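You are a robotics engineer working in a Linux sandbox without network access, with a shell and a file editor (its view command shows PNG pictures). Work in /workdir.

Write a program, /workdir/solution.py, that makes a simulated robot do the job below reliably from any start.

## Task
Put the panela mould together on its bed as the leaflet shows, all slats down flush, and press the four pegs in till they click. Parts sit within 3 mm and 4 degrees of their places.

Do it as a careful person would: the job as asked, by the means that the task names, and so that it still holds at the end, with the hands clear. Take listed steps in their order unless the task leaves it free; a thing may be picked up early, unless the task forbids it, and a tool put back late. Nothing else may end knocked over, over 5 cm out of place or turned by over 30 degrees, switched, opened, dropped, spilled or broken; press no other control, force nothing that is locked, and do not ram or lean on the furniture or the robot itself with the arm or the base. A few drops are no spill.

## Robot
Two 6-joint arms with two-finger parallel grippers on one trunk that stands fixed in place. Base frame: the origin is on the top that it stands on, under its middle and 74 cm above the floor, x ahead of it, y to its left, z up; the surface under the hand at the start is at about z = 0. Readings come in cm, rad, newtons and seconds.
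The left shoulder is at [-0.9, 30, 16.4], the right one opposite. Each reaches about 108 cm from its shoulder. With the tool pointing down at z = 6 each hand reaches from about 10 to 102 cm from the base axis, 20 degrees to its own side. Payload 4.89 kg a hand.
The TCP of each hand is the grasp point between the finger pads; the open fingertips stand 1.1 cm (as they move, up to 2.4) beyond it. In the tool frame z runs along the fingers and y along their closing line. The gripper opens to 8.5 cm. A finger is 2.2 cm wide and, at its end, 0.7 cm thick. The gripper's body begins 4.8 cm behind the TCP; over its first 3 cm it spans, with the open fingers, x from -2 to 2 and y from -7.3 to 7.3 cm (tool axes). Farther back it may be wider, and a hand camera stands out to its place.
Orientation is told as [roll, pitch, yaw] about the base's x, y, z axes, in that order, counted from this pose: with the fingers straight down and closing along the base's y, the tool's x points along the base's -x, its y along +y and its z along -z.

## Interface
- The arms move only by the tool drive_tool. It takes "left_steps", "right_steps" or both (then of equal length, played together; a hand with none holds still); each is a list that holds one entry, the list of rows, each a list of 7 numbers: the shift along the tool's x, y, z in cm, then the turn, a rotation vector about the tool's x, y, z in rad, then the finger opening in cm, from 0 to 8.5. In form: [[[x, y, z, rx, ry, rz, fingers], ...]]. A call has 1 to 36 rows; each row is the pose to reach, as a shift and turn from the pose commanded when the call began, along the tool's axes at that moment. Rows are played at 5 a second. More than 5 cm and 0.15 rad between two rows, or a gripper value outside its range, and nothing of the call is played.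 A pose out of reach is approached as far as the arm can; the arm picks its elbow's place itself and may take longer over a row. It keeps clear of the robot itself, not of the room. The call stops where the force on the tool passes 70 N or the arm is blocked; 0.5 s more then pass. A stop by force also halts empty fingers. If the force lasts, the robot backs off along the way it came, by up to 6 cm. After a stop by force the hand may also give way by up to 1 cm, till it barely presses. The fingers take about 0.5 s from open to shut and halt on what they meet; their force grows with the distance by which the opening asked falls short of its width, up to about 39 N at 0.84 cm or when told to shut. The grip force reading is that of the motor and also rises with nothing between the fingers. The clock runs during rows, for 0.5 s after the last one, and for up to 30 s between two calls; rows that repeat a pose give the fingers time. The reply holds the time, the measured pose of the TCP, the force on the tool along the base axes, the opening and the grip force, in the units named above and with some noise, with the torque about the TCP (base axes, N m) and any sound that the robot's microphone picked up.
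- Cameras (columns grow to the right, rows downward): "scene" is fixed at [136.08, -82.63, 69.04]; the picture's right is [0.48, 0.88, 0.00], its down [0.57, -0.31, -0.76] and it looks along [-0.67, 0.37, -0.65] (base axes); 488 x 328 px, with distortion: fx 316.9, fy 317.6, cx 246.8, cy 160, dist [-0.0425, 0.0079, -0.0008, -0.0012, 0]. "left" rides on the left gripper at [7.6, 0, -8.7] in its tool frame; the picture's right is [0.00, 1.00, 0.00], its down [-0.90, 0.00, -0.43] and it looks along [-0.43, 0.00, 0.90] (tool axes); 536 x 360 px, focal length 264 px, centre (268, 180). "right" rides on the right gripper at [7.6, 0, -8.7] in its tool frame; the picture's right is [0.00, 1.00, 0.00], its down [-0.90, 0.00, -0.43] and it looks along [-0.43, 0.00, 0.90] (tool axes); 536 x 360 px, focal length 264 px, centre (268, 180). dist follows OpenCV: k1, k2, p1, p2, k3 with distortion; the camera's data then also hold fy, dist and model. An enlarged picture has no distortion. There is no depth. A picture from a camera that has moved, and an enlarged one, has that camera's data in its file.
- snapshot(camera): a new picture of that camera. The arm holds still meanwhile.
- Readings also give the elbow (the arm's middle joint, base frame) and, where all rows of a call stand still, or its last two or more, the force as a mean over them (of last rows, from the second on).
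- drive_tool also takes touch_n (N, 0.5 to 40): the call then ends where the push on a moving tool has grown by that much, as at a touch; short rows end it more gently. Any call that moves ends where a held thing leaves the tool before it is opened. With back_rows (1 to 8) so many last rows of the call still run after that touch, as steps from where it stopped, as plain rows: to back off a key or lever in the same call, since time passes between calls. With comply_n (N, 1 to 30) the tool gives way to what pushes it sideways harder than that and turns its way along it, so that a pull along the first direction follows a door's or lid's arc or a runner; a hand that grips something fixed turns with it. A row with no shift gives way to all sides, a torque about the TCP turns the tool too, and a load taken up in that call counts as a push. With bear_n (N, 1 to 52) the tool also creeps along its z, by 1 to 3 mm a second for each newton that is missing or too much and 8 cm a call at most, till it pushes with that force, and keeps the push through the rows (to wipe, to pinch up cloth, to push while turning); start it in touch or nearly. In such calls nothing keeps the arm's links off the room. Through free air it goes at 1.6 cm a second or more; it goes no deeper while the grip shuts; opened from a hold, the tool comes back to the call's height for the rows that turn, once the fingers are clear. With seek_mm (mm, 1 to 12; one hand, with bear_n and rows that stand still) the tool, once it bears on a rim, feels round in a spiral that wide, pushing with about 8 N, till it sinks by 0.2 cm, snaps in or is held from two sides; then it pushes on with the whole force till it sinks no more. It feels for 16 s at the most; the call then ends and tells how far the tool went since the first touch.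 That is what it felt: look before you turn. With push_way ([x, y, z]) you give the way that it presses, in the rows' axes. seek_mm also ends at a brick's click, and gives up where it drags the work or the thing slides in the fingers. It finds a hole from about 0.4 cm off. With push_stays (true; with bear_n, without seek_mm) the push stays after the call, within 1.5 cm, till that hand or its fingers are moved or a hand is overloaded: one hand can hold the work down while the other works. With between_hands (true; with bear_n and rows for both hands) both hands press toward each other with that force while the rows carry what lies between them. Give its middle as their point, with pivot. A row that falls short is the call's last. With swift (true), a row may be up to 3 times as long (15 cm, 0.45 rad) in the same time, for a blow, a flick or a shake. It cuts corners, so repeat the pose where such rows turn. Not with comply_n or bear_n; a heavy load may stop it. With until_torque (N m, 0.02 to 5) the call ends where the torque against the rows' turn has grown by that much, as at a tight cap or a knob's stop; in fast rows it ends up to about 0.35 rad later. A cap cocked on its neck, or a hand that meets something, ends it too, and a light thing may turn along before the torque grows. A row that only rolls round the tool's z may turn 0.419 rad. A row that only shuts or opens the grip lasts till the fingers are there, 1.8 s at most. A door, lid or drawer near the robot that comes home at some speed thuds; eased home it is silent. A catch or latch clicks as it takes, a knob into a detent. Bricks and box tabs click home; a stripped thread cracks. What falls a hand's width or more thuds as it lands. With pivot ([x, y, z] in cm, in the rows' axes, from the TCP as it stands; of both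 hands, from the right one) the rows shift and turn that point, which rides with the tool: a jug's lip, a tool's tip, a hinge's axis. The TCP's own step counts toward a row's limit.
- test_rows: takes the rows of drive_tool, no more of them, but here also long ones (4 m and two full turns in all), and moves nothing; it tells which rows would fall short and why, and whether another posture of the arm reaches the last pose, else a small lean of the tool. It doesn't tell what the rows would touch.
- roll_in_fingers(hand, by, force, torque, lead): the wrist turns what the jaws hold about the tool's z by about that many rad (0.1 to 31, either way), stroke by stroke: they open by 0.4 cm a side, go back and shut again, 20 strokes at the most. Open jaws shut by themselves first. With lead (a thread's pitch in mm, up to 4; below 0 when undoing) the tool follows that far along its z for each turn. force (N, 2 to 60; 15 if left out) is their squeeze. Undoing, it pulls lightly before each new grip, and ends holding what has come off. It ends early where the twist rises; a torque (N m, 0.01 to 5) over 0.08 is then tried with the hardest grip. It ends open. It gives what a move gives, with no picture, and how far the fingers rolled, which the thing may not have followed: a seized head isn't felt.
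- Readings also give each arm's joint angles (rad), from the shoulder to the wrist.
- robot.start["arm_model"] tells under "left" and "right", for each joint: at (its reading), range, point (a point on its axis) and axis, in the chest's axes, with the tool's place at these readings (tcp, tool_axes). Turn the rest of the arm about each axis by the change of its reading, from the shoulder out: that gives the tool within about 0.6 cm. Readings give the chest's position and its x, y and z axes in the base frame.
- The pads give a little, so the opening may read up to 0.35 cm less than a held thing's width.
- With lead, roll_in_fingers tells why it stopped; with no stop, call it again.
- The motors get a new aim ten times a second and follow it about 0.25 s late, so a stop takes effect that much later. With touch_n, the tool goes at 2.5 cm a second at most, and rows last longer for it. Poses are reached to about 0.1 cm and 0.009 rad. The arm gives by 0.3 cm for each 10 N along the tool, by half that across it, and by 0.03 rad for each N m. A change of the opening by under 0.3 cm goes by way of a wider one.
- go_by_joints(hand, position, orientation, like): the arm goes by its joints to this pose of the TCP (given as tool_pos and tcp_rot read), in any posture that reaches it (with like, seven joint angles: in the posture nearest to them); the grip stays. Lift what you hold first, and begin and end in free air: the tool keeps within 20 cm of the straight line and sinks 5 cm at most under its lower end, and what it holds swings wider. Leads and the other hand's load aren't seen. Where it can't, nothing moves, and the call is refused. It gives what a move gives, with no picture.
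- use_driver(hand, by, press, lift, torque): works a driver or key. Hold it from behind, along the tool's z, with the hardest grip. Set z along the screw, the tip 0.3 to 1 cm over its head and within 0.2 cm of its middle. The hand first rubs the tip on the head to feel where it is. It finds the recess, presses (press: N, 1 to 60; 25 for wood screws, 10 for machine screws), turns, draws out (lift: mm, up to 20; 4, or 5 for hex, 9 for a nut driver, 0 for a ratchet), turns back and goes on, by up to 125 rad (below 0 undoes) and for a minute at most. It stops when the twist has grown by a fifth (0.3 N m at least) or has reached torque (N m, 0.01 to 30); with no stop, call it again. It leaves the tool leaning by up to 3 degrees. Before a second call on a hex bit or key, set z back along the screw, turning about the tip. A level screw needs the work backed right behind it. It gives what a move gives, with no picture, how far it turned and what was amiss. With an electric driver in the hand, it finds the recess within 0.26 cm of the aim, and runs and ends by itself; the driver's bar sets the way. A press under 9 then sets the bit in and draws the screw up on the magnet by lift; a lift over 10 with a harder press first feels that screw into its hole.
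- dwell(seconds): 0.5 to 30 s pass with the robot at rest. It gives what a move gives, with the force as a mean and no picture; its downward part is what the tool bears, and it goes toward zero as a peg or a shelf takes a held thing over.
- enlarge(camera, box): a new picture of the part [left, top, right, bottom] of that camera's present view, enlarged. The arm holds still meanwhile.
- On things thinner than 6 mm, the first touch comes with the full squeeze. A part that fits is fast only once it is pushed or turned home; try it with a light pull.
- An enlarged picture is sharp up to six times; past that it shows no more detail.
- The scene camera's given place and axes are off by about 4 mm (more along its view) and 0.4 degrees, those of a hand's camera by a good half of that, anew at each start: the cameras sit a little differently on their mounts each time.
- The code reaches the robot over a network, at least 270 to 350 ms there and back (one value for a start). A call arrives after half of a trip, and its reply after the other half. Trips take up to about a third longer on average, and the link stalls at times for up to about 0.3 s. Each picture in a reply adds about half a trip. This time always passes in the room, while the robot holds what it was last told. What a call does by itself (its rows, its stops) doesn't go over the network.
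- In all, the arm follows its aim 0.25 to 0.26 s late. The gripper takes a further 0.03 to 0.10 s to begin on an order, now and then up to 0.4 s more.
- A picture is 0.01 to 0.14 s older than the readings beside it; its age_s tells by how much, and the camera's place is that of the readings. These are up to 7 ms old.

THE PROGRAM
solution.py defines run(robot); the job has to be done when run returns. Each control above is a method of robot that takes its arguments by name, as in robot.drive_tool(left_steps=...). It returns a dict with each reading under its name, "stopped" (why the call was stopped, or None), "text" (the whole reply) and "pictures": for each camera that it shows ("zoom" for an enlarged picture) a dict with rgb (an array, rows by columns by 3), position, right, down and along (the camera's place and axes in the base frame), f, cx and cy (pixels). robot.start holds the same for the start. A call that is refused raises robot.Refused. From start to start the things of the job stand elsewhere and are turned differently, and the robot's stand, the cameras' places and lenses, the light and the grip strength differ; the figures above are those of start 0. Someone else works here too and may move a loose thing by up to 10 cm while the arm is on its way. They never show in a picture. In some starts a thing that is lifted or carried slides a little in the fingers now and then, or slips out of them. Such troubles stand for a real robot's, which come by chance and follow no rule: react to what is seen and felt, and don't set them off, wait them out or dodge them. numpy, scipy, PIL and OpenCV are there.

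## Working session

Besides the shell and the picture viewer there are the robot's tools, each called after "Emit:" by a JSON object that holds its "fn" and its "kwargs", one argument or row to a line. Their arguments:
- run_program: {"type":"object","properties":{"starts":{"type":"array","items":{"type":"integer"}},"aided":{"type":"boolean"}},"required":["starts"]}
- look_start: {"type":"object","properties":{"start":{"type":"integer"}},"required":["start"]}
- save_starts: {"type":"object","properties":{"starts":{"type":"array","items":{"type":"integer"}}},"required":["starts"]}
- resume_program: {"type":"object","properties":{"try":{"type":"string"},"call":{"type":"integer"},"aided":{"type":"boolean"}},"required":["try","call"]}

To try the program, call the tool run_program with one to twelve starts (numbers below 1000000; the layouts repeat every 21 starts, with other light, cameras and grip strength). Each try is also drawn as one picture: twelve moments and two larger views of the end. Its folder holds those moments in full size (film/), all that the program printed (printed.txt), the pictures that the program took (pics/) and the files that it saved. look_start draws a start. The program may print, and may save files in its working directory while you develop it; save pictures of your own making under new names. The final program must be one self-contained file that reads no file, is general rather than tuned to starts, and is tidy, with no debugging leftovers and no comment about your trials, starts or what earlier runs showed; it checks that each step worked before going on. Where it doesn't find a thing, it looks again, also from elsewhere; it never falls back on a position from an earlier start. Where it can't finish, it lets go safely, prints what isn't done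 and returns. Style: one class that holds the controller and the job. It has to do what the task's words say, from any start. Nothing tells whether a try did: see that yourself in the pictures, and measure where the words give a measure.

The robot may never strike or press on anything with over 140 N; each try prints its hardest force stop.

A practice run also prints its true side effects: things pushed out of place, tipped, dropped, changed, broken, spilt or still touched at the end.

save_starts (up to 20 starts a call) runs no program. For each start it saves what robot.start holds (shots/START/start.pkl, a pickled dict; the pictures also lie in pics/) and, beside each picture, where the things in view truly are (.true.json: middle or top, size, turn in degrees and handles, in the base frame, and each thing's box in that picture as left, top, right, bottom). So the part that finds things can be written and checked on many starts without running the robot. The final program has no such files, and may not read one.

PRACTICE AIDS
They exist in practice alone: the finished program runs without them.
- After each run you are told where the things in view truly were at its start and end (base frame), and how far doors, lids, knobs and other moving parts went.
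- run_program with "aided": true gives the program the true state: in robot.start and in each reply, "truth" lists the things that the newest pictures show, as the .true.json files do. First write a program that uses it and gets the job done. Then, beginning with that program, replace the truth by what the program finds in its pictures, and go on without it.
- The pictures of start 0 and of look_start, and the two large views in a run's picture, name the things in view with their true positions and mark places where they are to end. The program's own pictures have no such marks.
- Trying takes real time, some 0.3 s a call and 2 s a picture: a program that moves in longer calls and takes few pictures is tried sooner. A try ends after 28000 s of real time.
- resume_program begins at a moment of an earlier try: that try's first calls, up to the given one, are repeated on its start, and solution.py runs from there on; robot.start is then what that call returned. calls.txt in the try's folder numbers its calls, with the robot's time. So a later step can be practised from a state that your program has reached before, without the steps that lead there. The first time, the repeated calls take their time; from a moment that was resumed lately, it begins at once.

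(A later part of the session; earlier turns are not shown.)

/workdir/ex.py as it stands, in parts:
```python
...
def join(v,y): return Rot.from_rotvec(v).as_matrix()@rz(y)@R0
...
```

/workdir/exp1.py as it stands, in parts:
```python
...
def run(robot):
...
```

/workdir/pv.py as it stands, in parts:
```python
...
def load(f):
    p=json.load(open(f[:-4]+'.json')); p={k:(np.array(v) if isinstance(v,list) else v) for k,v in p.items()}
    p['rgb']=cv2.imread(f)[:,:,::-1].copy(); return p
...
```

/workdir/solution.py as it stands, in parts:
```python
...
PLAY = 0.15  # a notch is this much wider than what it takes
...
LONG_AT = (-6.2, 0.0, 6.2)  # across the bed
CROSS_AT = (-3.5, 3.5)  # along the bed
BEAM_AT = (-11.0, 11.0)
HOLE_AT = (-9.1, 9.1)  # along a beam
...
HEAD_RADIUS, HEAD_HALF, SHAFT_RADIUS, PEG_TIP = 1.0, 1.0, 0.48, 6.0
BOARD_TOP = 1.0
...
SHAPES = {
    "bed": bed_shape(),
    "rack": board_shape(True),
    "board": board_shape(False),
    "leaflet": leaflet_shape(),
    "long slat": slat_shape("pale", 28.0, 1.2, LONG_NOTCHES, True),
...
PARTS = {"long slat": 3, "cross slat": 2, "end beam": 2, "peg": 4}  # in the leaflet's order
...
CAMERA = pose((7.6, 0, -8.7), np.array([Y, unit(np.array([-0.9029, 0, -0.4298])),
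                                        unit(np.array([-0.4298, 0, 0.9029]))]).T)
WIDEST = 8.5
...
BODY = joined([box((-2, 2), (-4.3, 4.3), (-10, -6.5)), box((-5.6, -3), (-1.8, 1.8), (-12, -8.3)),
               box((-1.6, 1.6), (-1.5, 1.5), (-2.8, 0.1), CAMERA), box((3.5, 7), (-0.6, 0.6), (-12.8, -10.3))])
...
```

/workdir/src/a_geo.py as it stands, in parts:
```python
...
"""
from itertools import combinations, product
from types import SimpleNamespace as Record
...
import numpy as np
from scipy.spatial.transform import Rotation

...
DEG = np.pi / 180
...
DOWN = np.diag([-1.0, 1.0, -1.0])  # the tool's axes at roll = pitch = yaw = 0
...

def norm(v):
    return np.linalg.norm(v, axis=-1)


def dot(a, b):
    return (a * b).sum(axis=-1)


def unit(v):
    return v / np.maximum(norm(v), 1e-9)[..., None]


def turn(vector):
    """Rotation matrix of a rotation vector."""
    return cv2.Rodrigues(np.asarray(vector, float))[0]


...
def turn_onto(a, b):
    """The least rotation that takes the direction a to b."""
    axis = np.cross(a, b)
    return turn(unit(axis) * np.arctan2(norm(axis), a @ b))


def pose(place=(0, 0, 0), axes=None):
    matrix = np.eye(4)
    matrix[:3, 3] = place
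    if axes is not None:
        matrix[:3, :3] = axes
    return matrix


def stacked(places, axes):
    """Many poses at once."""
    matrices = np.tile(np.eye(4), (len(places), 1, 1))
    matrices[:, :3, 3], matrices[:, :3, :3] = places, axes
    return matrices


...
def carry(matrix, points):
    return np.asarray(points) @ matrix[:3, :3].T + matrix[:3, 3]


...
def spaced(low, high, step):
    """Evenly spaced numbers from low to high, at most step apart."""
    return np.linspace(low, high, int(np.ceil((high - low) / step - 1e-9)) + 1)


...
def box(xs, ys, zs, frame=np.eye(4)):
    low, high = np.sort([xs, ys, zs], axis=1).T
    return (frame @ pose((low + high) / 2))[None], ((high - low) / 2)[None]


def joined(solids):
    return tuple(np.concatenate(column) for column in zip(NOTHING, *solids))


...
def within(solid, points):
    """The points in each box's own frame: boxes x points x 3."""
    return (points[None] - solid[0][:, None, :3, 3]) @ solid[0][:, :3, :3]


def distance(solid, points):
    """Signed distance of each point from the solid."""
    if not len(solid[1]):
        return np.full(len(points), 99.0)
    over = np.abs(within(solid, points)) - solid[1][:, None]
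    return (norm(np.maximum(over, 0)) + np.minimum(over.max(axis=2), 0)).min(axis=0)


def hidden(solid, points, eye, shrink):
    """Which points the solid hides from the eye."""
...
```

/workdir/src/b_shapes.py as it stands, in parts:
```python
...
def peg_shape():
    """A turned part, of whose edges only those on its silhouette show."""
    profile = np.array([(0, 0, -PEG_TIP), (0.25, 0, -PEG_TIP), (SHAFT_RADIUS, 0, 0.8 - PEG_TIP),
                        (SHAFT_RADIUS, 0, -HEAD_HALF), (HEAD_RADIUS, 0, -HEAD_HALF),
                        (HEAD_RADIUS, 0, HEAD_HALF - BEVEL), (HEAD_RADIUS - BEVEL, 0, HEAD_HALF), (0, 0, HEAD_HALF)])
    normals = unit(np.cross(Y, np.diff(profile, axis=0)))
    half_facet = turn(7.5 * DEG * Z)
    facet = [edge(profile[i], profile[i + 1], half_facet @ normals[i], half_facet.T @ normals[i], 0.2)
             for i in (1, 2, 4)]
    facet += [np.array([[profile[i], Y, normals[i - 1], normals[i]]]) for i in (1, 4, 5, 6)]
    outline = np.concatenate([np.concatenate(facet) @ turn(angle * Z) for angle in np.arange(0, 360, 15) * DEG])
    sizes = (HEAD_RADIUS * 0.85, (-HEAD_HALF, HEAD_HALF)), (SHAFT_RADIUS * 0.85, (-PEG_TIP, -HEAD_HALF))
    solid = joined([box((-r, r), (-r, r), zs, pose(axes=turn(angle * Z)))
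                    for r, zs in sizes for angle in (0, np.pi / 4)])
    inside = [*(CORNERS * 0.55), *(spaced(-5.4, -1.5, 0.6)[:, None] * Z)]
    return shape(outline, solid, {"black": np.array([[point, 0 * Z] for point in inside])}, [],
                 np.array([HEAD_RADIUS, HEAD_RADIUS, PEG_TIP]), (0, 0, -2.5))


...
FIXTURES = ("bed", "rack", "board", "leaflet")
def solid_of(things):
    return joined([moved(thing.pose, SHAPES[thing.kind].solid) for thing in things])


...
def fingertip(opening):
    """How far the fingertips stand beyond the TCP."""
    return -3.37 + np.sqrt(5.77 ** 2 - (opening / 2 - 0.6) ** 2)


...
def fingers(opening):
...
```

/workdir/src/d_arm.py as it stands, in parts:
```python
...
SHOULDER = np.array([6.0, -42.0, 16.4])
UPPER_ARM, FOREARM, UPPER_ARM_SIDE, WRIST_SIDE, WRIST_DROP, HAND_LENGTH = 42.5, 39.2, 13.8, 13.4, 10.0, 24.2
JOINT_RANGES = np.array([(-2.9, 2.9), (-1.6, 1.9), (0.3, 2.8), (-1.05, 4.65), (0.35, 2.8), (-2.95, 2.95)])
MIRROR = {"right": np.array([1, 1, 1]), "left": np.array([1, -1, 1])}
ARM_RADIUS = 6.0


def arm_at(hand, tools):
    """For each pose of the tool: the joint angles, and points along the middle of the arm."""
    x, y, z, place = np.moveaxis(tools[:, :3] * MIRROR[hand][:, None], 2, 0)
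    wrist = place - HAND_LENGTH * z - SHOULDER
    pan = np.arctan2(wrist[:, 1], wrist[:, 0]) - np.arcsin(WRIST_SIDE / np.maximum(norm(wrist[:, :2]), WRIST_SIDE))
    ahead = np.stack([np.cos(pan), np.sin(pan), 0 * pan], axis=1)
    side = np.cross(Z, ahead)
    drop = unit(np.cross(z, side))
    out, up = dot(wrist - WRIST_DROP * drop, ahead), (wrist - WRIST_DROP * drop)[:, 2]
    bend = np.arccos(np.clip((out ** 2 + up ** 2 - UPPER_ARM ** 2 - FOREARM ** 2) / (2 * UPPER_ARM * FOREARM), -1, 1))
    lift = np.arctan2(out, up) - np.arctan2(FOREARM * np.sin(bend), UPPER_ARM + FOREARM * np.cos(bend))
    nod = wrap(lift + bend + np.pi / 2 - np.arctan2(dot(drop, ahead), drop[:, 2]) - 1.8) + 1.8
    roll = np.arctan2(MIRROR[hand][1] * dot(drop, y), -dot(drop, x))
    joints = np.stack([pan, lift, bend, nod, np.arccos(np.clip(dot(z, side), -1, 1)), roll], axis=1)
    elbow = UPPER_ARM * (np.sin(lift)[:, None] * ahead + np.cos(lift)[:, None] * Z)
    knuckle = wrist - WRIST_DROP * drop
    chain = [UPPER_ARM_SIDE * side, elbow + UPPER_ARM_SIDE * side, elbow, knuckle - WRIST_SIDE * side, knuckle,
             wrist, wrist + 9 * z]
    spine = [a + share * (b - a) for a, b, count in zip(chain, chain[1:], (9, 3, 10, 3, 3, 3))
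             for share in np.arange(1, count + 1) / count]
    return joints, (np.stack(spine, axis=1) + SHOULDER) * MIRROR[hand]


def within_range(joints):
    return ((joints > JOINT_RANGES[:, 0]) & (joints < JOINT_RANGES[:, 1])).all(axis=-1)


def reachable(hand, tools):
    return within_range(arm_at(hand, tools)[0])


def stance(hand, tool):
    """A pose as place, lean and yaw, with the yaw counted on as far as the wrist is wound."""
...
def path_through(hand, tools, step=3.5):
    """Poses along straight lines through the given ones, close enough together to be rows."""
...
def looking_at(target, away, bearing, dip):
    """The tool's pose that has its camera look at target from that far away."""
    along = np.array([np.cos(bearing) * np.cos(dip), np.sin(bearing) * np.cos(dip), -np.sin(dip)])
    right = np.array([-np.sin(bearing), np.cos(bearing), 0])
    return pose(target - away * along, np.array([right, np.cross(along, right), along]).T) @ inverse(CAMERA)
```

```bash
cd /workdir && python - <<'E'
import re
s=open('src/d_arm.py').read()
s=s.replace('''ARM_RADIUS = 6.0
''','''LINK_RADII = (6.0, 6.0, 5.5, 6.0, 6.0, 4.4)  # from the upper arm to the hand
LINK_SPHERES = (9, 3, 10, 3, 3, 3)  # how many spheres stand for each link
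''')
s=s.replace('"""For each pose of the tool: the joint angles, and points along the middle of the arm."""','"""For each pose of the tool: the joint angles, and the points where the arm\'s links meet."""')
s=s.replace('''             wrist, wrist + 9 * z]
    spine = [a + share * (b - a) for a, b, count in zip(chain, chain[1:], (9, 3, 10, 3, 3, 3))
             for share in np.arange(1, count + 1) / count]
    return joints, (np.stack(spine, axis=1) + SHOULDER) * MIRROR[hand]
''','''             wrist, wrist + 10.5 * z]
    return joints, (np.stack(chain, axis=1) + SHOULDER) * MIRROR[hand]


def arm_solid(hand, tool):
    chain = arm_at(hand, tool[None])[1][0]
    return joined([box((-r, r), (-r, r), (-r, norm(b - a) + r), pose(a, turn_onto(Z, unit(b - a))))
                   for a, b, r in zip(chain, chain[1:], 0.85 * np.array(LINK_RADII))])
''')
open('src/d_arm.py','w').write(s)
E
cat > src/e_plan.py <<'E'


# ---------------------------------------------------------------- keeping clear

AMPLE = 3.0  # gaps are measured up to this
BERTH = 1.8  # the gap kept on the way
LEAST = 0.14  # the narrowest gap that a finger goes into
FURNITURE = joined([box((-50, 200), (-200, 200), (-5, 0)), box((-9, 9), (-9, 9), (0, 99))])  # bench and trunk


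def around(solid, points, reach):
    """The boxes of a solid that may be within reach of the points."""
    middle = points.mean(axis=0)
    near = box_distances(solid, middle[None])[:, 0] < norm(points - middle).max() + reach
    return solid[0][near], solid[1][near]


def gaps(solid, poses, world):
    """For each pose of the solid, how far it is from the world at least; below 0 they overlap."""
    frames, halves = (poses[:, None] @ solid[0]).reshape(-1, 4, 4), np.tile(solid[1], (len(poses), 1))
    world = around(world, frames[:, :3, 3], norm(halves).max() + AMPLE)
    i, j = np.nonzero(box_distances(world, frames[:, :3, 3]) < norm(halves) + AMPLE)
    between = (frames[j, None, :3, 3] - world[0][i, None, :3, 3]) @ world[0][i, :3, :3]
    axes = frames[j, :3, :3].transpose(0, 2, 1) @ world[0][i, :3, :3]
    own = np.broadcast_to(np.eye(3), axes.shape)
    ways = unit(np.concatenate([own, axes, np.cross(own[:, :, None], axes[:, None]).reshape(-1, 9, 3) + 1e-6], axis=1))
    apart = (np.abs(ways @ between.transpose(0, 2, 1)) - np.abs(ways) @ world[1][i, :, None]
             - np.abs(ways @ axes.transpose(0, 2, 1)) @ halves[j, :, None])
    least = np.full(len(poses), AMPLE)
    np.minimum.at(least, j // len(solid[1]), apart.max(axis=(1, 2), initial=-np.inf))
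    return least


def clearance(hand, tools, load, world):
    """For each pose of the tool, the least gap that the arm and the load (a solid in the tool's
    frame) leave to the world. It is far below 0 for a pose out of reach."""
    joints, chain = arm_at(hand, tools)
    least, left = np.full(len(tools), -99.0), np.flatnonzero(within_range(joints))
    if len(left):
        least[left] = gaps(load, tools[left], world)
        for i, (radius, count) in enumerate(zip(LINK_RADII, LINK_SPHERES)):
            a, b = chain[left, i, None], chain[left, i + 1, None]
            centres = (a + (b - a) * (np.arange(count)[:, None] + 1) / count).reshape(-1, 3)
            gap = distance(around(world, centres, radius + AMPLE), centres).reshape(-1, count).min(axis=1) - radius
            least[left] = np.minimum(least[left], gap)
    return least


def hand_solid(opening):
    return joined([fingers(min(opening, WIDEST)), BODY])


def route(hand, start, goal, load, world):
    """Rows that take the tool from start to goal with a good berth, or None."""
    ends = np.array([start, goal])
    end_gaps = clearance(hand, ends, load, world)

    def clear(tools):
        away = norm(tools[:, None, :3, 3] - ends[:, :3, 3])
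        needed = np.minimum((end_gaps - 0.1 + 0.12 * away).min(axis=1), BERTH)
        return clearance(hand, tools, load, world) > np.maximum(needed, min(end_gaps[0], 0) - 0.1)

    if end_gaps[1] < 0:
        return None
    stops = []
    for (here, there), rise, pull in product((ends, ends[::-1]), (0, 4, 9, 16, 26), (0, 9, 22)):
        place = here[:3, 3] + rise * Z + pull * unit((SHOULDER * MIRROR[hand] - here[:3, 3]) * (1, 1, 0))
        stops += [pose(place, axes) for axes in (here[:3, :3], turn_onto(here[:3, 2], -Z) @ here[:3, :3], there[:3, :3])]
    stops = np.concatenate([ends, np.array(stops)[clear(np.array(stops))]])
    stances = np.array([stance(hand, stop) for stop in stops])
    apart = stances[:, None] - stances
    lengths = norm(apart[..., :3]) + 8 * norm(apart[..., 3:]) + 2
    checked = set()
    while len(checked) < 400:
        total, before = dijkstra(np.where(np.isfinite(lengths), lengths, 0), indices=1, return_predecessors=True)
        if not np.isfinite(total[0]):
            break
        chain = [0]
        while chain[-1] != 1:
            chain.append(before[chain[-1]])
        for a, b in zip(chain, chain[1:]):
            if (a, b) not in checked:
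                checked.add((a, b))
                if not clear(path_through(hand, stops[[a, b]], 1.5)).all():
                    lengths[a, b] = lengths[b, a] = np.inf
                    break
        else:
            return path_through(hand, stops[chain])
    return None


def viewpoints(target, points, count, aways, tool, load, world):
    """Poses of the right hand, the nearest first, whose camera sees the points from different sides."""
    options = np.array(list(product(aways, np.arange(0, 360, 20) * DEG, np.array([42, 54, 66, 78, 89]) * DEG)))
    tools = np.array([looking_at(target, *option) for option in options])
    fine = (clearance("right", tools, load, world) > BERTH + 0.5) & (tools[:, 2, 3] > 13)
    tools, eyes = tools[fine], (tools[fine] @ CAMERA)[:, :3, 3]
    seen = np.array([1 - hidden(world, points, eye, 0.1).mean() for eye in eyes])
    merits, chosen = 3 * seen - 0.04 * options[fine, 0] - 0.3 * options[fine, 2], []
    for _ in range(min(count, len(tools))):
        travel = norm(np.array([stance("right", other) - stance("right", tool) for other in tools])[:, 3:])
        alikeness = (unit(eyes - target) @ unit(eyes[chosen] - target).T).max(axis=1, initial=0.5)
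        chosen.append(np.argmax(merits - 0.12 * travel - 2 * (1 - np.arccos(np.minimum(alikeness, 1)))))
        tool = tools[chosen[-1]]
    return tools[chosen]


# ---------------------------------------------------------------- grips
# A grip is the pose of the tool in the frame of the part that it holds.

def pinches(kind, frame, width, face, enough, tips, slants, cost=0.0):
    """Grips that shut along the frame's y on a face (points, of which enough make a full hold), with the
    fingertips at one of the (x, z) tips and the fingers at one of the slants (degrees) from straight down."""
    tools = np.array([pose((x, 0, z), turn(slant * DEG * Y) @ DOWN) for (x, z), slant in product(tips, slants)])
    on_pad = within((tools, None), face)
    touched = (np.abs(on_pad[..., 0]) < 1.0) & (np.abs(on_pad[..., 2] + 1.6) < 1.5)
    hold = touched.sum(axis=1) / enough
    middles = carry(frame, touched @ face / np.maximum(touched.sum(axis=1), 1)[:, None])
    tools = frame @ tools @ pose((0, 0, -fingertip(width)))
    keep = hold > 0.5
    keep[keep] = gaps(hand_solid(width + 0.7), tools[keep], SHAPES[kind].solid) > 0.25
    costs = cost + 3 * np.maximum(1 - hold, 0) + 0.1 * np.abs(middles[:, 0])
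    return tools[keep], np.full(keep.sum(), width), costs[keep], middles[keep]


@cache
def grips_of(kind):
    """The grips of a part, with their widths, their costs and the middles of what the pads touch."""
    rolled = [pose(axes=turn(quarter * np.pi / 2 * X)) for quarter in range(4)]
    if kind == "peg":
        head, shaft = spaced(-0.9, 0.8, 0.1)[:, None] * Z, spaced(-5.2, -1.1, 0.1)[:, None] * Z
        families = [(rolled[0], 2 * HEAD_RADIUS, head, 16, product(spaced(-1.2, 1.2, 0.3), repeat=2), range(-120, 121, 10)),
                    (rolled[0], 2 * SHAFT_RADIUS, shaft, 18, product(spaced(-0.6, 0.6, 0.2), (-2.5, -3.2, -3.9)),
                     [side * slant for side in (1, -1) for slant in range(60, 181, 15)], 1.0)]
        families += [(pose(SHAPES[kind].middle) @ frame, PEG_TIP + HEAD_HALF, np.zeros((1, 3)), 1,
                      product((-0.6, -0.3, 0, 0.3, 0.6), (-0.2, -0.35)), [0], 4.0) for frame in rolled[1::2]]
    else:
        families, (x, y, z) = [], SHAPES[kind].half
        for frame, (width, height) in zip(rolled, [(y, z), (z, y)] * 2):
            face = np.array(list(product(spaced(0.1 - x, x - 0.1, 0.25), [0], spaced(0.1 - height, height - 0.1, 0.2))))
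            for side in (1, -1):
                face = face[distance(SHAPES[kind].solid, carry(frame, face + side * (width - 0.05) * Y)) < 0]
            depths = (1.5, 1.9, 2.4, 2.9) if height == z else (0.75, 0.95, 1.5)
            tips = list(product(spaced(1 - x, x - 1, 0.52), height - np.array(depths)))
            families.append((frame, 2 * width, face, 85 if height == z else 38, tips, range(-60, 61, 15)))
            families += [(frame, 2 * width, face, 85 if height == z else 38, [(end * (x - 3), 0)], [90 * end])
                         for end in (1, -1)]
    columns = zip(*[pinches(kind, *family) for family in families])
    return Record(**dict(zip(("poses", "widths", "costs", "middles"), map(np.concatenate, columns))))


def spins_of(kind):
    """The turns about its own z that leave a part as it was."""
    return np.array([pose(axes=turn(angle * DEG * Z)) for angle in range(0, 360, 15 if kind == "peg" else 180)])


def raised(tools, rise):
    return pose((0, 0, rise)) @ tools


def drawn_back(tools, by):
    """The poses from which the fingers slide onto a part: above it where they can, else behind it."""
    closing = tools[..., :3, 1]
    way = np.where(np.abs(tools[..., 2:3, 2]) > 0.3, unit(Z - closing[..., 2:] * closing), -tools[..., :3, 2])
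    tools = tools.copy()
    tools[..., :3, 3] += by * way
    return tools


def awkwardness(hand, tools):
    """A cost for leaning the tool and for nearing the ends of the joints' ranges."""
    joints = arm_at(hand, tools)[0]
    slack = np.minimum(joints - JOINT_RANGES[:, 0], JOINT_RANGES[:, 1] - joints).min(axis=1)
    lean = np.arccos(np.clip(-tools[:, 2, 2], -1, 1))
    return np.where(slack > 0, 1.2 * lean ** 2 + 0.3 * lean + 3 * np.maximum(0.3 - slack, 0), np.inf)


def tightness(gap):
    return np.where(gap > LEAST, 0.9 / np.clip(gap, LEAST, 0.9) - 1, np.inf)


def put_costs(hand, tools, width, rises, world):
    """The cost of bringing a part down by these rises to each pose of the tool, and letting go there."""
    costs = awkwardness(hand, tools)
    least = np.full(len(tools), AMPLE)
    for rise, opening in [(0, width), *product(rises, [width + 1.0])]:
        left = np.flatnonzero(np.isfinite(costs) & (least > LEAST))
        least[left] = np.minimum(least[left], clearance(hand, raised(tools[left], rise), hand_solid(opening), world))
    return costs + tightness(least)


def seat_costs(kind, slot, world):
    """For each grip of a part, the cost of bringing it into the slot with the right hand."""
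    grips, spins = grips_of(kind), spins_of(kind)[::2 if kind == "peg" else 1]
    costs = np.full(len(grips.costs), np.inf)
    fit_for_it = (grips.poses[:, 2, 2] < -0.4) & np.isclose(grips.widths, 2 * SHAPES[kind].half[1])
    if fit_for_it.any():
        tools = (raised(slot.pose, slot.release) @ spins[:, None] @ grips.poses[fit_for_it]).reshape(-1, 4, 4)
        each = put_costs("right", tools, 2 * SHAPES[kind].half[1], (0, 2, slot.hover - slot.release), world)
        costs[fit_for_it] = each.reshape(len(spins), -1).min(axis=0)
    return costs


def best_pick(part, later, world, floor, spurned):
    """The cheapest way for the right hand to take a part, given what each grip costs later on; or None.
    The floor is what lies flat under the part, and spurned are poses of the tool that have failed."""
    grips, spins = grips_of(part.kind), spins_of(part.kind)
    tilts = np.array([0] if part.kind == "peg" else [0, -7, 7, -14, 14, -21, 21]) * DEG
    g, s, t = np.array(list(product(np.flatnonzero(np.isfinite(later)), range(len(spins)), range(len(tilts)))),
                       int).reshape(-1, 3).T
    askew = stacked(grips.middles[g], np.array([turn(tilt * X) for tilt in tilts])[t]) @ stacked(-grips.middles[g], np.eye(3))
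    tools = part.pose @ spins[s] @ askew @ grips.poses[g]
    costs = later[g] + grips.costs[g] + 2 * np.abs(tilts[t]) * grips.widths[g] + awkwardness("right", tools)
    costs[(tools[:, 2, 2] > -0.35) | (np.abs(tilts[t]) * grips.widths[g] > 0.56)] = np.inf
    for tool in spurned:
        costs += 3 * (norm(tools[:, :3, 3] - tool[:3, 3]) < 2) * (np.abs(tools[:, :3, 1] @ tool[:3, 1]) > 0.9)
    order = np.argsort(costs)[:np.isfinite(costs).sum()]
    whole, best = joined([world, solid_of([part])]), Record(cost=np.inf)
    for batch in np.array_split(order, len(order) // 300 + 1):
        for width in np.unique(grips.widths[g[batch]]):
            some = batch[(grips.widths[g[batch]] == width) & (costs[batch] < best.cost)]
            shut = np.minimum(clearance("right", tools[some], hand_solid(width), floor), AMPLE)
            some, shut = some[shut > LEAST], shut[shut > LEAST]
            for opening in np.minimum(width + np.array([0.7, 1.2, 2.0, 3.0]), WIDEST):
                least = np.minimum(shut + 0.3, clearance("right", tools[some], hand_solid(width), world))
                for back in (0, 2, 4.5):
                    left = least > LEAST
                    gap = clearance("right", drawn_back(tools[some[left]], back), hand_solid(opening), whole)
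                    least[left] = np.minimum(least[left], gap)
                total = costs[some] + tightness(least) + 0.03 * opening
                if len(some) and total.min() < best.cost:
                    i = some[total.argmin()]
                    best = Record(cost=total.min(), tool=tools[i], grip=grips.poses[g[i]], width=width, opening=opening,
                                  gap=least[total.argmin()], tilt=tilts[t[i]], g=g[i])
    return best if np.isfinite(best.cost) else None
E
python - <<'E'
s=open('/workdir/src/a_geo.py').read()
s=s.replace('''from itertools import''','''from functools import cache
from itertools import''').replace("from itertools import combinations, product","from itertools import product")
s=s.replace('''from scipy.spatial''','''from scipy.sparse.csgraph import dijkstra
from scipy.spatial''')
s=s.replace('''def distance(solid, points):
    """Signed distance of each point from the solid."""
    if not len(solid[1]):
        return np.full(len(points), 99.0)
    over = np.abs(within(solid, points)) - solid[1][:, None]
    return (norm(np.maximum(over, 0)) + np.minimum(over.max(axis=2), 0)).min(axis=0)
''','''def box_distances(solid, points):
    """Signed distances: boxes x points."""
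    x, y, z = np.moveaxis(np.abs(within(solid, points)) - solid[1][:, None], 2, 0)
    outside = np.sqrt(np.maximum(x, 0) ** 2 + np.maximum(y, 0) ** 2 + np.maximum(z, 0) ** 2)
    return outside + np.minimum(np.maximum(np.maximum(x, y), z), 0)


def distance(solid, points):
    return box_distances(solid, points).min(axis=0, initial=99.0)
''')
s=s.replace('''def norm(v):
    return np.linalg.norm(v, axis=-1)


def dot(a, b):
    return (a * b).sum(axis=-1)
''','''def dot(a, b):
    return np.einsum("...i,...i->...", a, b)


def norm(v):
    return np.sqrt(dot(v, v))
''')
open('/workdir/src/a_geo.py','w').write(s)
E
cat > t11.py <<'E'
from dev import *
import pickle
G=pickle.load(open('gt.pkl','rb'))
def layout(s):
    T=[Record(kind=k,pose=(t if abs(t[2,2])>.9999 else p).copy(),score=1) for k,p,t in G[s][1]]
    for t in T:
        if t.kind=='peg' and t.pose[2,2]<0 and s in(0,9,12): t.pose=t.pose@pose((0,0,-5),turn(np.pi*X))
    return T
def slots_of(bed):
    L=[('long slat',pose((0,y,4.9))) for y in LONG_AT]+[(k,pose((x,0,4.9),turn(np.pi/2*Z))) for k,xs in(('cross slat',CROSS_AT),('end beam',BEAM_AT)) for x in xs]
    return [Record(kind=k,pose=bed.pose@p,release=0,hover=4.8) for k,p in L]+[Record(kind='peg',pose=bed.pose@pose((x,y,7.7)),release=2.5,hover=6.3) for x,y in product(BEAM_AT,HOLE_AT)]
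if __name__=='__main__':
  t0=time.time();print({k:len(grips_of(k).costs) for k in PARTS},time.time()-t0)
  for s in map(int,sys.argv[1:]):
    T=layout(s); bed=[t for t in T if t.kind=='bed'][0]; loose=[t for t in T if t.kind in PARTS]; out=[]; t0=time.time()
    for slot in slots_of(bed):
        P=[]
        for part in [t for t in loose if t.kind==slot.kind]:
            world,floor=worlds([t for t in T if t is not part])
            later=seat_costs(slot.kind,slot,joined([world,floor]))
            p=best_pick(part,np.minimum(later,7),world,floor,[])
            P.append((p.cost if p else 99,part,p,p and later[p.g]<7))
        c,part,p,direct=min(P,key=lambda x:x[0])
        if p is None: out.append('%s NONE'%slot.kind[:4])
        elif c>1.2 or not direct: out.append('%s%s c%.1f w%.1f gap%.2f lean%.0f tilt%.0f s%.1f'%(slot.kind[:4],'' if direct else '*',c,p.width,p.gap,np.arccos(-p.tool[2,2])/DEG,p.tilt/DEG,grips_of(slot.kind).middles[p.g,0]))
        loose=[t for t in loose if t is not part]; part.pose=slot.pose
    print(s,'[%.0fs]'%(time.time()-t0),' | '.join(out),flush=True)
E
cat >> src/e_plan.py <<'E'


def worlds(things):
    """What stands on the bench, and the floor that it stands on: the bench's top and the boards."""
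    frames, halves = joined([FURNITURE, solid_of(things)])
    flat = (halves[:, :2].min(axis=1) > 12) & (frames[:, 2, 3] < BOARD_TOP)
    return (frames[~flat], halves[~flat]), (frames[flat], halves[flat])
E
export OMP_NUM_THREADS=1 OPENBLAS_NUM_THREADS=1; (python t11.py $(seq 0 10) > o1.txt 2>&1 & python t11.py $(seq 11 20) > o2.txt 2>&1; wait); cat o1.txt o2.txt
```

```text
{'long slat': 4214, 'cross slat': 2935, 'end beam': 3421, 'peg': 240} 3.2463295459747314
0 [33s] end  c1.5 w2.2 gap1.00 lean0 tilt0 s-2.8 | end  c1.5 w2.2 gap1.00 lean4 tilt0 s2.8 | peg* c8.8 w1.0 gap0.60 lean15 tilt0 s0.0 | peg* c10.2 w1.0 gap0.82 lean60 tilt0 s0.0 | peg NONE | peg NONE
1 [35s] end  c1.5 w2.2 gap1.00 lean0 tilt0 s2.8 | end  c1.5 w2.2 gap1.00 lean0 tilt0 s2.8 | peg* c8.6 w1.0 gap0.66 lean10 tilt0 s0.0 | peg* c9.0 w1.0 gap0.52 lean12 tilt0 s0.0 | peg* c9.8 w1.0 gap0.82 lean60 tilt0 s0.0 | peg* c9.8 w1.0 gap0.82 lean60 tilt0 s0.0
2 [49s] long c2.5 w1.2 gap0.75 lean26 tilt-21 s7.1 | long NONE | end  c1.5 w2.2 gap1.00 lean0 tilt0 s2.8 | end  c1.6 w2.2 gap1.00 lean10 tilt0 s-2.8 | peg* c9.8 w1.0 gap0.82 lean60 tilt0 s0.0 | peg* c14.0 w7.0 gap0.24 lean7 tilt0 s0.0 | peg NONE | peg NONE
3 [32s] cros* c9.3 w3.6 gap0.59 lean12 tilt-7 s1.9 | end  c1.5 w2.2 gap1.00 lean0 tilt0 s-2.8 | end  c1.5 w2.2 gap1.00 lean5 tilt0 s-2.8 | peg* c8.4 w1.0 gap0.74 lean9 tilt0 s0.0 | peg* c10.2 w1.0 gap0.78 lean60 tilt0 s0.0 | peg* c12.3 w1.0 gap0.28 lean60 tilt0 s0.0 | peg* c16.2 w7.0 gap0.15 lean8 tilt0 s0.0
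4 [35s] cros* c10.1 w3.6 gap0.51 lean2 tilt-7 s1.9 | end  c1.5 w2.2 gap1.00 lean0 tilt0 s-2.8 | end  c1.5 w2.2 gap1.00 lean0 tilt0 s2.8 | peg* c8.3 w1.0 gap0.82 lean7 tilt0 s0.0 | peg* c9.8 w1.0 gap0.82 lean60 tilt0 s0.0 | peg* c10.1 w1.0 gap0.76 lean60 tilt0 s0.0 | peg NONE
5 [41s] end  c1.5 w2.2 gap1.00 lean0 tilt0 s-2.8 | end  c1.5 w2.2 gap1.00 lean0 tilt0 s2.8 | peg* c9.8 w1.0 gap0.82 lean60 tilt0 s0.0 | peg* c10.2 w1.0 gap0.68 lean60 tilt0 s0.0 | peg* c10.2 w1.0 gap0.82 lean60 tilt0 s0.0 | peg NONE
6 [38s] end  c1.5 w2.2 gap1.00 lean0 tilt0 s-2.8 | end  c1.5 w2.2 gap1.00 lean5 tilt0 s-2.8 | peg* c9.8 w1.0 gap0.82 lean60 tilt0 s0.0 | peg* c9.8 w1.0 gap0.82 lean60 tilt0 s0.0 | peg* c10.1 w1.0 gap0.82 lean60 tilt0 s0.0 | peg NONE
7 [45s] cros* c10.4 w3.6 gap0.44 lean3 tilt7 s-1.9 | end  c1.5 w2.2 gap1.00 lean0 tilt0 s-2.8 | end  c1.5 w2.2 gap1.00 lean0 tilt0 s-2.8 | peg* c9.8 w1.0 gap0.82 lean60 tilt0 s0.0 | peg* c10.2 w1.0 gap0.78 lean60 tilt0 s0.0 | peg* c10.2 w1.0 gap0.82 lean60 tilt0 s0.0 | peg* c12.4 w7.0 gap0.44 lean12 tilt0 s0.0
8 [44s] long NONE | end  c1.5 w2.2 gap1.00 lean0 tilt0 s2.8 | end  c1.5 w2.2 gap1.00 lean0 tilt0 s2.8 | peg* c10.2 w1.0 gap0.82 lean60 tilt0 s0.0 | peg* c9.7 w1.0 gap0.48 lean14 tilt0 s0.0 | peg* c10.1 w1.0 gap0.82 lean60 tilt0 s0.0 | peg NONE
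9 [51s] long NONE | end  c1.5 w2.2 gap1.00 lean0 tilt0 s-2.8 | end  c1.6 w2.2 gap1.00 lean9 tilt0 s2.8 | peg* c9.8 w1.0 gap0.82 lean60 tilt0 s0.0 | peg* c10.1 w1.0 gap0.78 lean60 tilt0 s0.0 | peg NONE | peg NONE
10 [45s] end  c1.5 w2.2 gap1.00 lean0 tilt0 s-2.8 | end * c7.6 w3.6 gap0.70 lean1 tilt0 s1.5 | peg* c9.8 w1.0 gap0.82 lean60 tilt0 s0.0 | peg* c10.1 w1.0 gap0.82 lean60 tilt0 s0.0 | peg NONE | peg NONE
{'long slat': 4214, 'cross slat': 2935, 'end beam': 3421, 'peg': 240} 3.4667410850524902
11 [35s] end  c1.5 w2.2 gap1.00 lean0 tilt0 s-2.8 | end * c7.8 w3.6 gap0.94 lean15 tilt0 s-2.0 | peg* c10.1 w1.0 gap0.78 lean60 tilt0 s0.0 | peg NONE | peg NONE | peg NONE
12 [37s] long c1.4 w1.2 gap0.60 lean0 tilt0 s-7.8 | end  c1.5 w2.2 gap1.00 lean0 tilt0 s-2.8 | end  c1.5 w2.2 gap1.00 lean0 tilt0 s-2.8 | peg* c8.7 w1.0 gap0.77 lean8 tilt0 s0.0 | peg* c9.6 w1.0 gap0.49 lean3 tilt0 s0.0 | peg* c9.8 w1.0 gap0.82 lean60 tilt0 s0.0 | peg* c10.2 w1.0 gap0.29 lean6 tilt0 s0.0
13 [43s] end  c1.5 w2.2 gap1.00 lean0 tilt0 s-2.8 | end  c1.5 w2.2 gap1.00 lean6 tilt0 s2.8 | peg* c9.1 w1.0 gap0.74 lean13 tilt0 s0.0 | peg* c9.8 w1.0 gap0.82 lean60 tilt0 s0.0 | peg* c10.0 w1.0 gap0.81 lean60 tilt0 s0.0 | peg NONE
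14 [33s] end  c1.5 w2.2 gap1.00 lean0 tilt0 s2.8 | end  c1.6 w2.2 gap1.00 lean11 tilt0 s2.8 | peg* c10.1 w1.0 gap0.78 lean60 tilt0 s0.0 | peg* c10.3 w1.0 gap0.76 lean60 tilt0 s0.0 | peg NONE | peg NONE
15 [38s] end  c1.5 w2.2 gap1.00 lean0 tilt0 s2.8 | end  c1.5 w2.2 gap1.00 lean3 tilt0 s-2.8 | peg* c10.2 w1.0 gap0.82 lean60 tilt0 s0.0 | peg* c10.0 w1.0 gap0.82 lean60 tilt0 s0.0 | peg* c10.6 w1.0 gap0.78 lean60 tilt0 s0.0 | peg NONE
16 [56s] long c1.8 w1.2 gap0.78 lean14 tilt-14 s8.3 | long c3.5 w1.2 gap0.43 lean26 tilt21 s-8.7 | end  c1.5 w2.2 gap0.86 lean0 tilt0 s2.8 | end  c1.5 w2.2 gap1.00 lean0 tilt0 s-2.8 | peg* c9.8 w1.0 gap0.82 lean60 tilt0 s0.0 | peg NONE | peg NONE | peg NONE
17 [50s] long c1.4 w1.2 gap0.81 lean17 tilt-7 s-5.3 | long c1.6 w1.2 gap0.84 lean26 tilt21 s-0.4 | end  c1.5 w2.2 gap1.00 lean0 tilt0 s2.8 | end  c1.5 w2.2 gap1.00 lean4 tilt0 s2.8 | peg* c9.8 w1.0 gap0.82 lean60 tilt0 s0.0 | peg* c9.8 w1.0 gap0.82 lean60 tilt0 s0.0 | peg* c11.1 w1.0 gap0.53 lean60 tilt0 s0.0 | peg* c12.9 w7.0 gap0.35 lean9 tilt0 s0.0
18 [46s] end  c1.5 w2.2 gap1.00 lean5 tilt0 s-2.8 | end  c1.6 w2.2 gap1.00 lean0 tilt0 s-2.8 | peg* c9.3 w1.0 gap0.62 lean13 tilt0 s0.0 | peg NONE | peg NONE | peg NONE
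19 [44s] end  c1.5 w2.2 gap1.00 lean0 tilt0 s-2.8 | end  c1.5 w2.2 gap1.00 lean3 tilt0 s2.8 | peg* c9.3 w1.0 gap0.50 lean12 tilt0 s0.0 | peg* c10.2 w1.0 gap0.78 lean60 tilt0 s0.0 | peg NONE | peg NONE
20 [48s] end  c1.5 w2.2 gap1.00 lean0 tilt0 s2.8 | end  c1.5 w2.2 gap1.00 lean0 tilt0 s-2.8 | peg* c10.0 w1.0 gap0.78 lean60 tilt0 s0.0 | peg* c11.5 w7.0 gap0.75 lean8 tilt0 s0.0 | peg NONE | peg* c12.4 w7.0 gap0.49 lean25 tilt0 s0.0
```

```bash
cd /workdir && python - <<'E'
s=open('src/b_shapes.py').read()
s=s.replace('''    sizes = (HEAD_RADIUS * 0.85, (-HEAD_HALF, HEAD_HALF)), (SHAFT_RADIUS * 0.85, (-PEG_TIP, -HEAD_HALF))
    solid = joined([box((-r, r), (-r, r), zs, pose(axes=turn(angle * Z)))
                    for r, zs in sizes for angle in (0, np.pi / 4)])
''','''    sizes = (HEAD_RADIUS, (-HEAD_HALF, HEAD_HALF)), (SHAFT_RADIUS, (-PEG_TIP, -HEAD_HALF))
    solid = joined([box((-0.9 * r, 0.9 * r), (-0.52 * r, 0.52 * r), zs, pose(axes=turn(angle * DEG * Z)))
                    for r, zs in sizes for angle in (0, 60, 120)])
''')
open('src/b_shapes.py','w').write(s)
E
export OMP_NUM_THREADS=1 OPENBLAS_NUM_THREADS=1
cat > t12.py <<'E'
from t11 import *
for s in (2,8,9,16):
    T=layout(s)
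    part=max([t for t in T if t.kind=='long slat'],key=lambda t:t.pose[0,3]-t.pose[1,3])
    print(s,part.pose[:3,3],part.pose[:3,0],part.pose[:3,2],[norm((carry(part.pose,(x,0,0))-SHOULDER)[:2]).round(1) for x in(-13,0,13)])
    g=grips_of('long slat'); world,floor=worlds([t for t in T if t.kind in FIXTURES])
    for tilt in (0,-7,7,-14,14,-21,21,-28,28):
        A=stacked(g.middles,turn(tilt*DEG*X))@stacked(-g.middles,np.eye(3))
        tools=(part.pose@spins_of('long slat')[:,None]@A@g.poses).reshape(-1,4,4)
        ok=tools[:,2,2]<-.35; r=ok&reachable('right',tools); r2=r&reachable('right',drawn_back(tools,4.5))
        c=clearance('right',tools[r2],BODY,world)
        print('  ',tilt,ok.sum(),r.sum(),r2.sum(),(c>.14).sum(),c.max() if len(c) else None)
E
python t12.py; python -c "
import cProfile,pstats,sys
sys.argv=['t11.py','16']
cProfile.run(open('t11.py').read(),'/tmp/p')
pstats.Stats('/tmp/p').sort_stats('cumtime').print_stats(14)" | cut -c1-150 | grep -v '^$'
```

```text
2 [ 91.9 -70.3   2.8] [0.866 0.5   0.   ] [0. 0. 1.] [np.float64(82.4), np.float64(90.4), np.float64(99.6)]
   0 2388 1218 1164 0 -3.663172348747778
   -7 2388 1209 1170 0 -3.078199563968759
   7 2388 1209 1170 0 -3.078199563968755
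   -14 2388 1198 1143 0 -2.435134244119442
   14 2388 1198 1143 0 -2.435134244119442
   -21 2590 1280 1210 0 -1.817761668404457
   21 2590 1277 1219 0 -1.817761668404457
   -28 3474 1637 1562 0 -0.17510805254330641
   28 3474 1633 1587 0 -0.17510805254332062
8 [103.5 -72.    1.8] [0.682 0.731 0.   ] [0. 0. 1.] [np.float64(97.0), np.float64(102.0), np.float64(108.3)]
   0 2388 0 0 0 None
   -7 2388 100 100 0 -4.135577333966657
   7 2388 100 100 0 -4.135577333966657
   -14 2388 243 243 0 -2.4094148693939137
   14 2388 243 243 0 -2.409414869393881
   -21 2590 438 438 0 0.013383752405092153
   21 2590 470 470 0 0.013383752405092153
   -28 3474 847 847 132 1.416079820938477
   28 3474 901 901 132 1.416079820938485
9 [ 99.316 -69.985   0.913] [0.573 0.818 0.04 ] [ 0.807 -0.555 -0.201] [np.float64(94.1), np.float64(97.4), np.float64(102.3)]
   0 1564 0 0 0 None
   -7 1564 0 0 0 None
   7 1564 0 0 0 None
   -14 2584 958 958 0 -3.8119408533050394
   14 2584 958 958 0 -3.811940853305037
   -21 2882 1411 1411 0 -2.7031243290640887
   21 2882 1415 1415 0 -2.7031243290640887
   -28 2950 1564 1564 13 0.4959724154695744
   28 2944 1589 1589 13 0.4959724154695673
16 [ 87.  -70.8   2.8] [0.682 0.731 0.   ] [0. 0. 1.] [np.float64(81.7), np.float64(86.0), np.float64(91.9)]
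   0 2388 1698 1641 0 -1.623817216818523
   -7 2388 1683 1608 0 -0.8768104757534108
   7 2388 1625 1549 0 -0.8768104757534196
   -14 2388 1582 1472 0 -0.0682579532317833
   14 2388 1494 1384 0 -0.0682579532317833
   -21 2590 1546 1431 125 0.7053825022503135
   21 2590 1448 1339 125 0.7053825022503135
   -28 3474 1863 1685 269 1.2603423371003348
   28 3474 1779 1685 244 1.2603423371003348
{'long slat': 4214, 'cross slat': 2935, 'end beam': 3421, 'peg': 944} 3.892782211303711
16 [112s] long c1.8 w1.2 gap0.78 lean14 tilt-14 s8.3 | long c3.5 w1.2 gap0.43 lean26 tilt21 s-8.7 | end  c1.5 w2.2 gap0.86 lean0 tilt0 s2.8 | end  c1.
Mon Dec 21 20:36:03 2026    /tmp/p
         10248501 function calls (10233200 primitive calls) in 117.360 seconds
   Ordered by: cumulative time
   List reduced from 2307 to 14 due to restriction <14>
   ncalls  tottime  percall  cumtime  percall filename:lineno(function)
    424/1    0.013    0.000  117.374  117.374 {built-in method builtins.exec}
    10900    2.136    0.000   93.750    0.009 /workdir/src/e_plan.py:34(clearance)
       22    1.329    0.060   61.490    2.795 /workdir/src/e_plan.py:204(best_pick)
     1775   15.938    0.009   54.479    0.031 /workdir/src/e_plan.py:18(gaps)
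    24394   32.649    0.001   53.861    0.002 /workdir/src/a_geo.py:115(box_distances)
       22    0.019    0.001   50.607    2.300 /workdir/src/e_plan.py:192(seat_costs)
       22    0.025    0.001   50.571    2.299 /workdir/src/e_plan.py:182(put_costs)
    10434    0.102    0.000   25.188    0.002 /workdir/src/a_geo.py:122(distance)
    24434   20.821    0.001   20.821    0.001 /workdir/src/a_geo.py:110(within)
    10940    0.062    0.000   13.940    0.001 /workdir/src/e_plan.py:49(hand_solid)
    10940    0.401    0.000   13.666    0.001 /workdir/src/b_shapes.py:197(fingers)
    10944    3.440    0.000   10.232    0.001 /workdir/src/d_arm.py:14(arm_at)
    32820    0.665    0.000    9.771    0.000 /workdir/src/b_shapes.py:189(link)
```

```bash
cd /workdir && python - <<'E'
s=open('src/d_arm.py').read()
s=s.replace('''LINK_RADII = (6.0, 6.0, 5.5, 6.0, 6.0, 4.4)  # from the upper arm to the hand
LINK_SPHERES = (9, 3, 10, 3, 3, 3)  # how many spheres stand for each link
''','''LINK_RADII = (6.2, 6.5, 4.9, 4.9, 4.9, 4.5)  # from the upper arm to the hand, with some to spare
LINK_SPHERES = (9, 3, 14, 6, 5, 5)  # how many spheres stand for each link
''')
s=s.replace("the joint angles, and the points where the arm's links meet.","the joint angles, and the two ends of each of the arm's links.")
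a=s.index('    chain = [UPPER_ARM_SIDE'); b=s.index('def within_range')
s=s[:a]+'''    links = [(UPPER_ARM_SIDE * side, elbow + UPPER_ARM_SIDE * side), (elbow + UPPER_ARM_SIDE * side, elbow + 2 * side),
             (elbow, knuckle - WRIST_SIDE * side), (knuckle - (WRIST_SIDE + 1.5) * side, knuckle),
             (knuckle - 2 * drop, wrist), (wrist - 2 * z, wrist + 10.5 * z)]
    return joints, (np.array(links) + SHOULDER) * MIRROR[hand]


def arm_solid(hand, tool):
    links = arm_at(hand, tool[None])[1][:, :, 0]
    return joined([box((-r, r), (-r, r), (-r, norm(b - a) + r), pose(a, turn_onto(Z, unit(b - a))))
                   for (a, b), r in zip(links, 0.9 * np.array(LINK_RADII))])


'''+s[b:]
open('src/d_arm.py','w').write(s)

s=open('src/e_plan.py').read()
a=s.index('def around('); b=s.index('def route(')
s=s[:a]+'''def bounds(solid):
    extent = np.einsum("nij,nj->ni", np.abs(solid[0][:, :3, :3]), solid[1])
    return solid[0][:, :3, 3] - extent, solid[0][:, :3, 3] + extent


def near_pairs(world, low, high):
    """The pairs of a box of the world and a span (from low to high) whose bounds overlap."""
    lows, highs = bounds(world)
    near = np.flatnonzero(((lows < high.max(axis=0)) & (highs > low.min(axis=0))).all(axis=1))
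    meet = np.ones((len(near), len(low)), bool)
    for k in range(3):
        meet &= (lows[near, k, None] < high[:, k]) & (highs[near, k, None] > low[:, k])
    i, j = np.nonzero(meet)
    return near[i], j


def gaps(solid, poses, world, ample):
    """For each pose of the solid, how far it is from the world at least, up to ample; below 0 they overlap."""
    least = np.full(len(poses), ample)
    if not len(poses):
        return least
    frames, halves = (poses[:, None] @ solid[0]).reshape(-1, 4, 4), np.tile(solid[1], (len(poses), 1))
    low, high = bounds((frames, halves))
    i, j = near_pairs(world, low - ample, high + ample)
    between = np.einsum("ni,nij->nj", frames[j, :3, 3] - world[0][i, :3, 3], world[0][i, :3, :3])
    near = norm(np.maximum(np.abs(between) - world[1][i], 0)) < norm(halves)[j] + ample
    i, j, between = i[near], j[near], between[near]
    axes = frames[j, :3, :3].transpose(0, 2, 1) @ world[0][i, :3, :3]
    own = np.broadcast_to(np.eye(3), axes.shape)
    ways = unit(np.concatenate([own, axes, np.cross(own[:, :, None], axes[:, None]).reshape(-1, 9, 3) + 1e-6], axis=1))
    apart = (np.abs(dot(ways, between[:, None])) - dot(np.abs(ways), world[1][i, None])
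             - dot(np.abs(ways @ axes.transpose(0, 2, 1)), halves[j, None]))
    np.minimum.at(least, j // len(solid[1]), apart.max(axis=1))
    return least


def clearance(hand, tools, load, world, ample=1.0):
    """For each pose of the tool, the least gap that the arm and the load (a solid in the tool's
    frame) leave to the world, up to ample. It is far below 0 for a pose out of reach."""
    joints, links = arm_at(hand, tools)
    least, left = np.full(len(tools), -99.0), np.flatnonzero(within_range(joints))
    if len(left):
        least[left] = gaps(load, tools[left], world, ample)
        for (a, b), radius, count in zip(links[:, :, left], LINK_RADII, LINK_SPHERES):
            centres = np.linspace(a, b, count, axis=1).reshape(-1, 3)
            i, j = near_pairs(world, centres - radius - ample, centres + radius + ample)
            local = np.einsum("ni,nij->nj", centres[j] - world[0][i, :3, 3], world[0][i, :3, :3])
            np.minimum.at(least, left[j // count], norm(np.maximum(np.abs(local) - world[1][i], 0)) - radius)
    return least


@cache
def hand_solid(opening):
    return joined([fingers(min(opening, WIDEST)), BODY])


'''+s[b:]
s=s.replace('AMPLE = 3.0  # gaps are measured up to this\n','')
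s=s.replace("end_gaps = clearance(hand, ends, load, world)","end_gaps = clearance(hand, ends, load, world, BERTH + 0.2)")
s=s.replace("return clearance(hand, tools, load, world) > np.max","return clearance(hand, tools, load, world, BERTH + 0.2) > np.max")
s=s.replace('clearance("right", tools, load, world) > BERTH + 0.5','clearance("right", tools, load, world, BERTH + 1) > BERTH')
s=s.replace("SHAPES[kind].solid) > 0.25","SHAPES[kind].solid, 0.3) > 0.25")
s=s.replace("np.full(len(tools), AMPLE)","np.ones(len(tools))")
s=s.replace('shut = np.minimum(clearance("right", tools[some], hand_solid(width), floor), AMPLE)\n            some, shut = some[shut > LEAST], shut[shut > LEAST]','''shut = clearance("right", tools[some], hand_solid(width), floor)
            some, shut = some[shut > LEAST], shut[shut > LEAST]
            shut = np.minimum(shut + 0.3, clearance("right", tools[some], hand_solid(width), world))
            some, shut = some[shut > LEAST], shut[shut > LEAST]''')
s=s.replace('''                least = np.minimum(shut + 0.3, clearance("right", tools[some], hand_solid(width), world))
''','''                least = np.minimum(shut, gaps(hand_solid(opening), tools[some], floor, 1.0) * 3)
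''')
s=s.replace("(costs[batch] < best.cost)]","(costs[batch] < best.cost - 0.2)]")
s=s.replace("        for width in np.unique(grips.widths[g[batch]]):","        for width in np.unique(grips.widths[g[batch[costs[batch] < best.cost - 0.2]]]):")
s=s.replace("[0, -7, 7, -14, 14, -21, 21]","[0, -7, 7, -14, 14, -21, 21, -28, 28]").replace("> 0.56)]","> 0.6)]")
s=s.replace('''                         for end in (1, -1)]
''','''                         for end in (1, -1)]
        if kind == "long slat":
            tooth = x - BEAM_AT[1] - (2.2 + PLAY) / 2
            face = np.array(list(product(spaced(0.1 - y, y - 0.1, 0.2), [0], spaced(0.1, z - 0.3, 0.2))))
            families += [(pose((end * (x - tooth / 2), 0, 0), turn(np.pi / 2 * Z)), tooth, face, 30,
                          product(spaced(-0.6, 0.6, 0.2), spaced(0.3, 2.1, 0.3)), range(-135, 136, 15), 3.0)
                         for end in (1, -1)]
''')
open('src/e_plan.py','w').write(s)
s=open('t11.py').read()
s=s.replace('''        for part in [t for t in loose if t.kind==slot.kind]:
            world,floor=worlds([t for t in T if t is not part])
            later=seat_costs(slot.kind,slot,joined([world,floor]))
''','''        later=seat_costs(slot.kind,slot,joined(worlds(T)))
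        for part in [t for t in loose if t.kind==slot.kind]:
            world,floor=worlds([t for t in T if t is not part])
''').replace("elif c>1.2 or","elif c>(1.7 if slot.kind!='peg' else 1) or")
open('t11.py','w').write(s)
E
export OMP_NUM_THREADS=1 OPENBLAS_NUM_THREADS=1; (python t11.py $(seq 0 10) > o1.txt 2>&1 & python t11.py $(seq 11 20) > o2.txt 2>&1; wait); cat o1.txt o2.txt | sed 's/ tilt0//g; s/ s0.0//g'
```

```text
{'long slat': 4416, 'cross slat': 2935, 'end beam': 3421, 'peg': 944} 2.1257216930389404
0 [13s] peg c6.2 w2.0 gap0.24 lean28 | peg* c8.7 w2.0 gap0.47 lean15
1 [13s] peg c3.1 w2.0 gap0.49 lean22 | peg c3.7 w2.0 gap0.69 lean24
2 [19s] long c3.2 w1.2 gap0.72 lean31 tilt-28 s6.0 | long NONE | peg c3.2 w2.0 gap0.51 lean24 | peg c5.3 w2.0 gap0.31 lean25 | peg* c14.0 w7.0 gap0.24 lean7
3 [15s] cros* c9.3 w3.6 gap0.59 lean12 tilt7 s-1.9 | peg c4.5 w2.0 gap0.42 lean25 | peg* c16.2 w7.0 gap0.15 lean8
4 [14s] cros* c10.1 w3.6 gap0.51 lean2 tilt-7 s1.9 | peg* c7.2 w2.0 gap0.90 lean7 | peg* c9.0 w2.0 gap0.60 lean9
5 [14s] peg NONE
6 [15s] peg NONE
7 [13s] cros* c10.4 w3.6 gap0.44 lean3 tilt7 s-1.9 | peg c3.5 w2.0 gap0.49 lean35
8 [13s] long c3.6 w1.2 gap0.84 lean28 tilt-28 s-7.3 | peg c4.6 w2.0 gap0.31 lean31
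9 [15s] long NONE | peg NONE
10 [13s] end * c7.6 w3.6 gap0.70 lean1 s1.5 | peg c2.8 w2.0 gap0.54 lean23 | peg* c11.8 w2.0 gap0.21 lean16
{'long slat': 4416, 'cross slat': 2935, 'end beam': 3421, 'peg': 944} 2.168375015258789
11 [17s] end * c7.8 w3.6 gap0.94 lean15 s-2.0 | peg NONE | peg NONE
12 [16s] peg* c7.7 w2.0 gap0.78 lean16 | peg* c9.6 w1.0 gap0.49 lean3 | peg* c9.6 w1.0 gap0.35 lean6
13 [19s] peg c2.5 w2.0 gap0.32 lean27
14 [12s] 
15 [13s] 
16 [19s] long c1.9 w1.2 gap0.78 lean14 tilt14 s-8.8 | long c3.3 w1.2 gap0.75 lean31 tilt-28 s7.6 | peg c5.2 w2.0 gap0.32 lean60 | peg NONE
17 [17s] long c2.0 w1.2 gap0.85 lean26 tilt21 s-1.4 | peg* c9.0 w2.0 gap0.60 lean9
18 [13s] peg c1.7 w2.0 gap0.46 lean17
19 [12s] peg c1.1 w2.0 gap0.87 lean30 | peg c1.3 w2.0 gap0.66 lean6 | peg* c10.4 w1.0 gap0.30 lean12
20 [13s] peg* c11.5 w7.0 gap0.75 lean8 | peg* c12.4 w7.0 gap0.49 lean25
```

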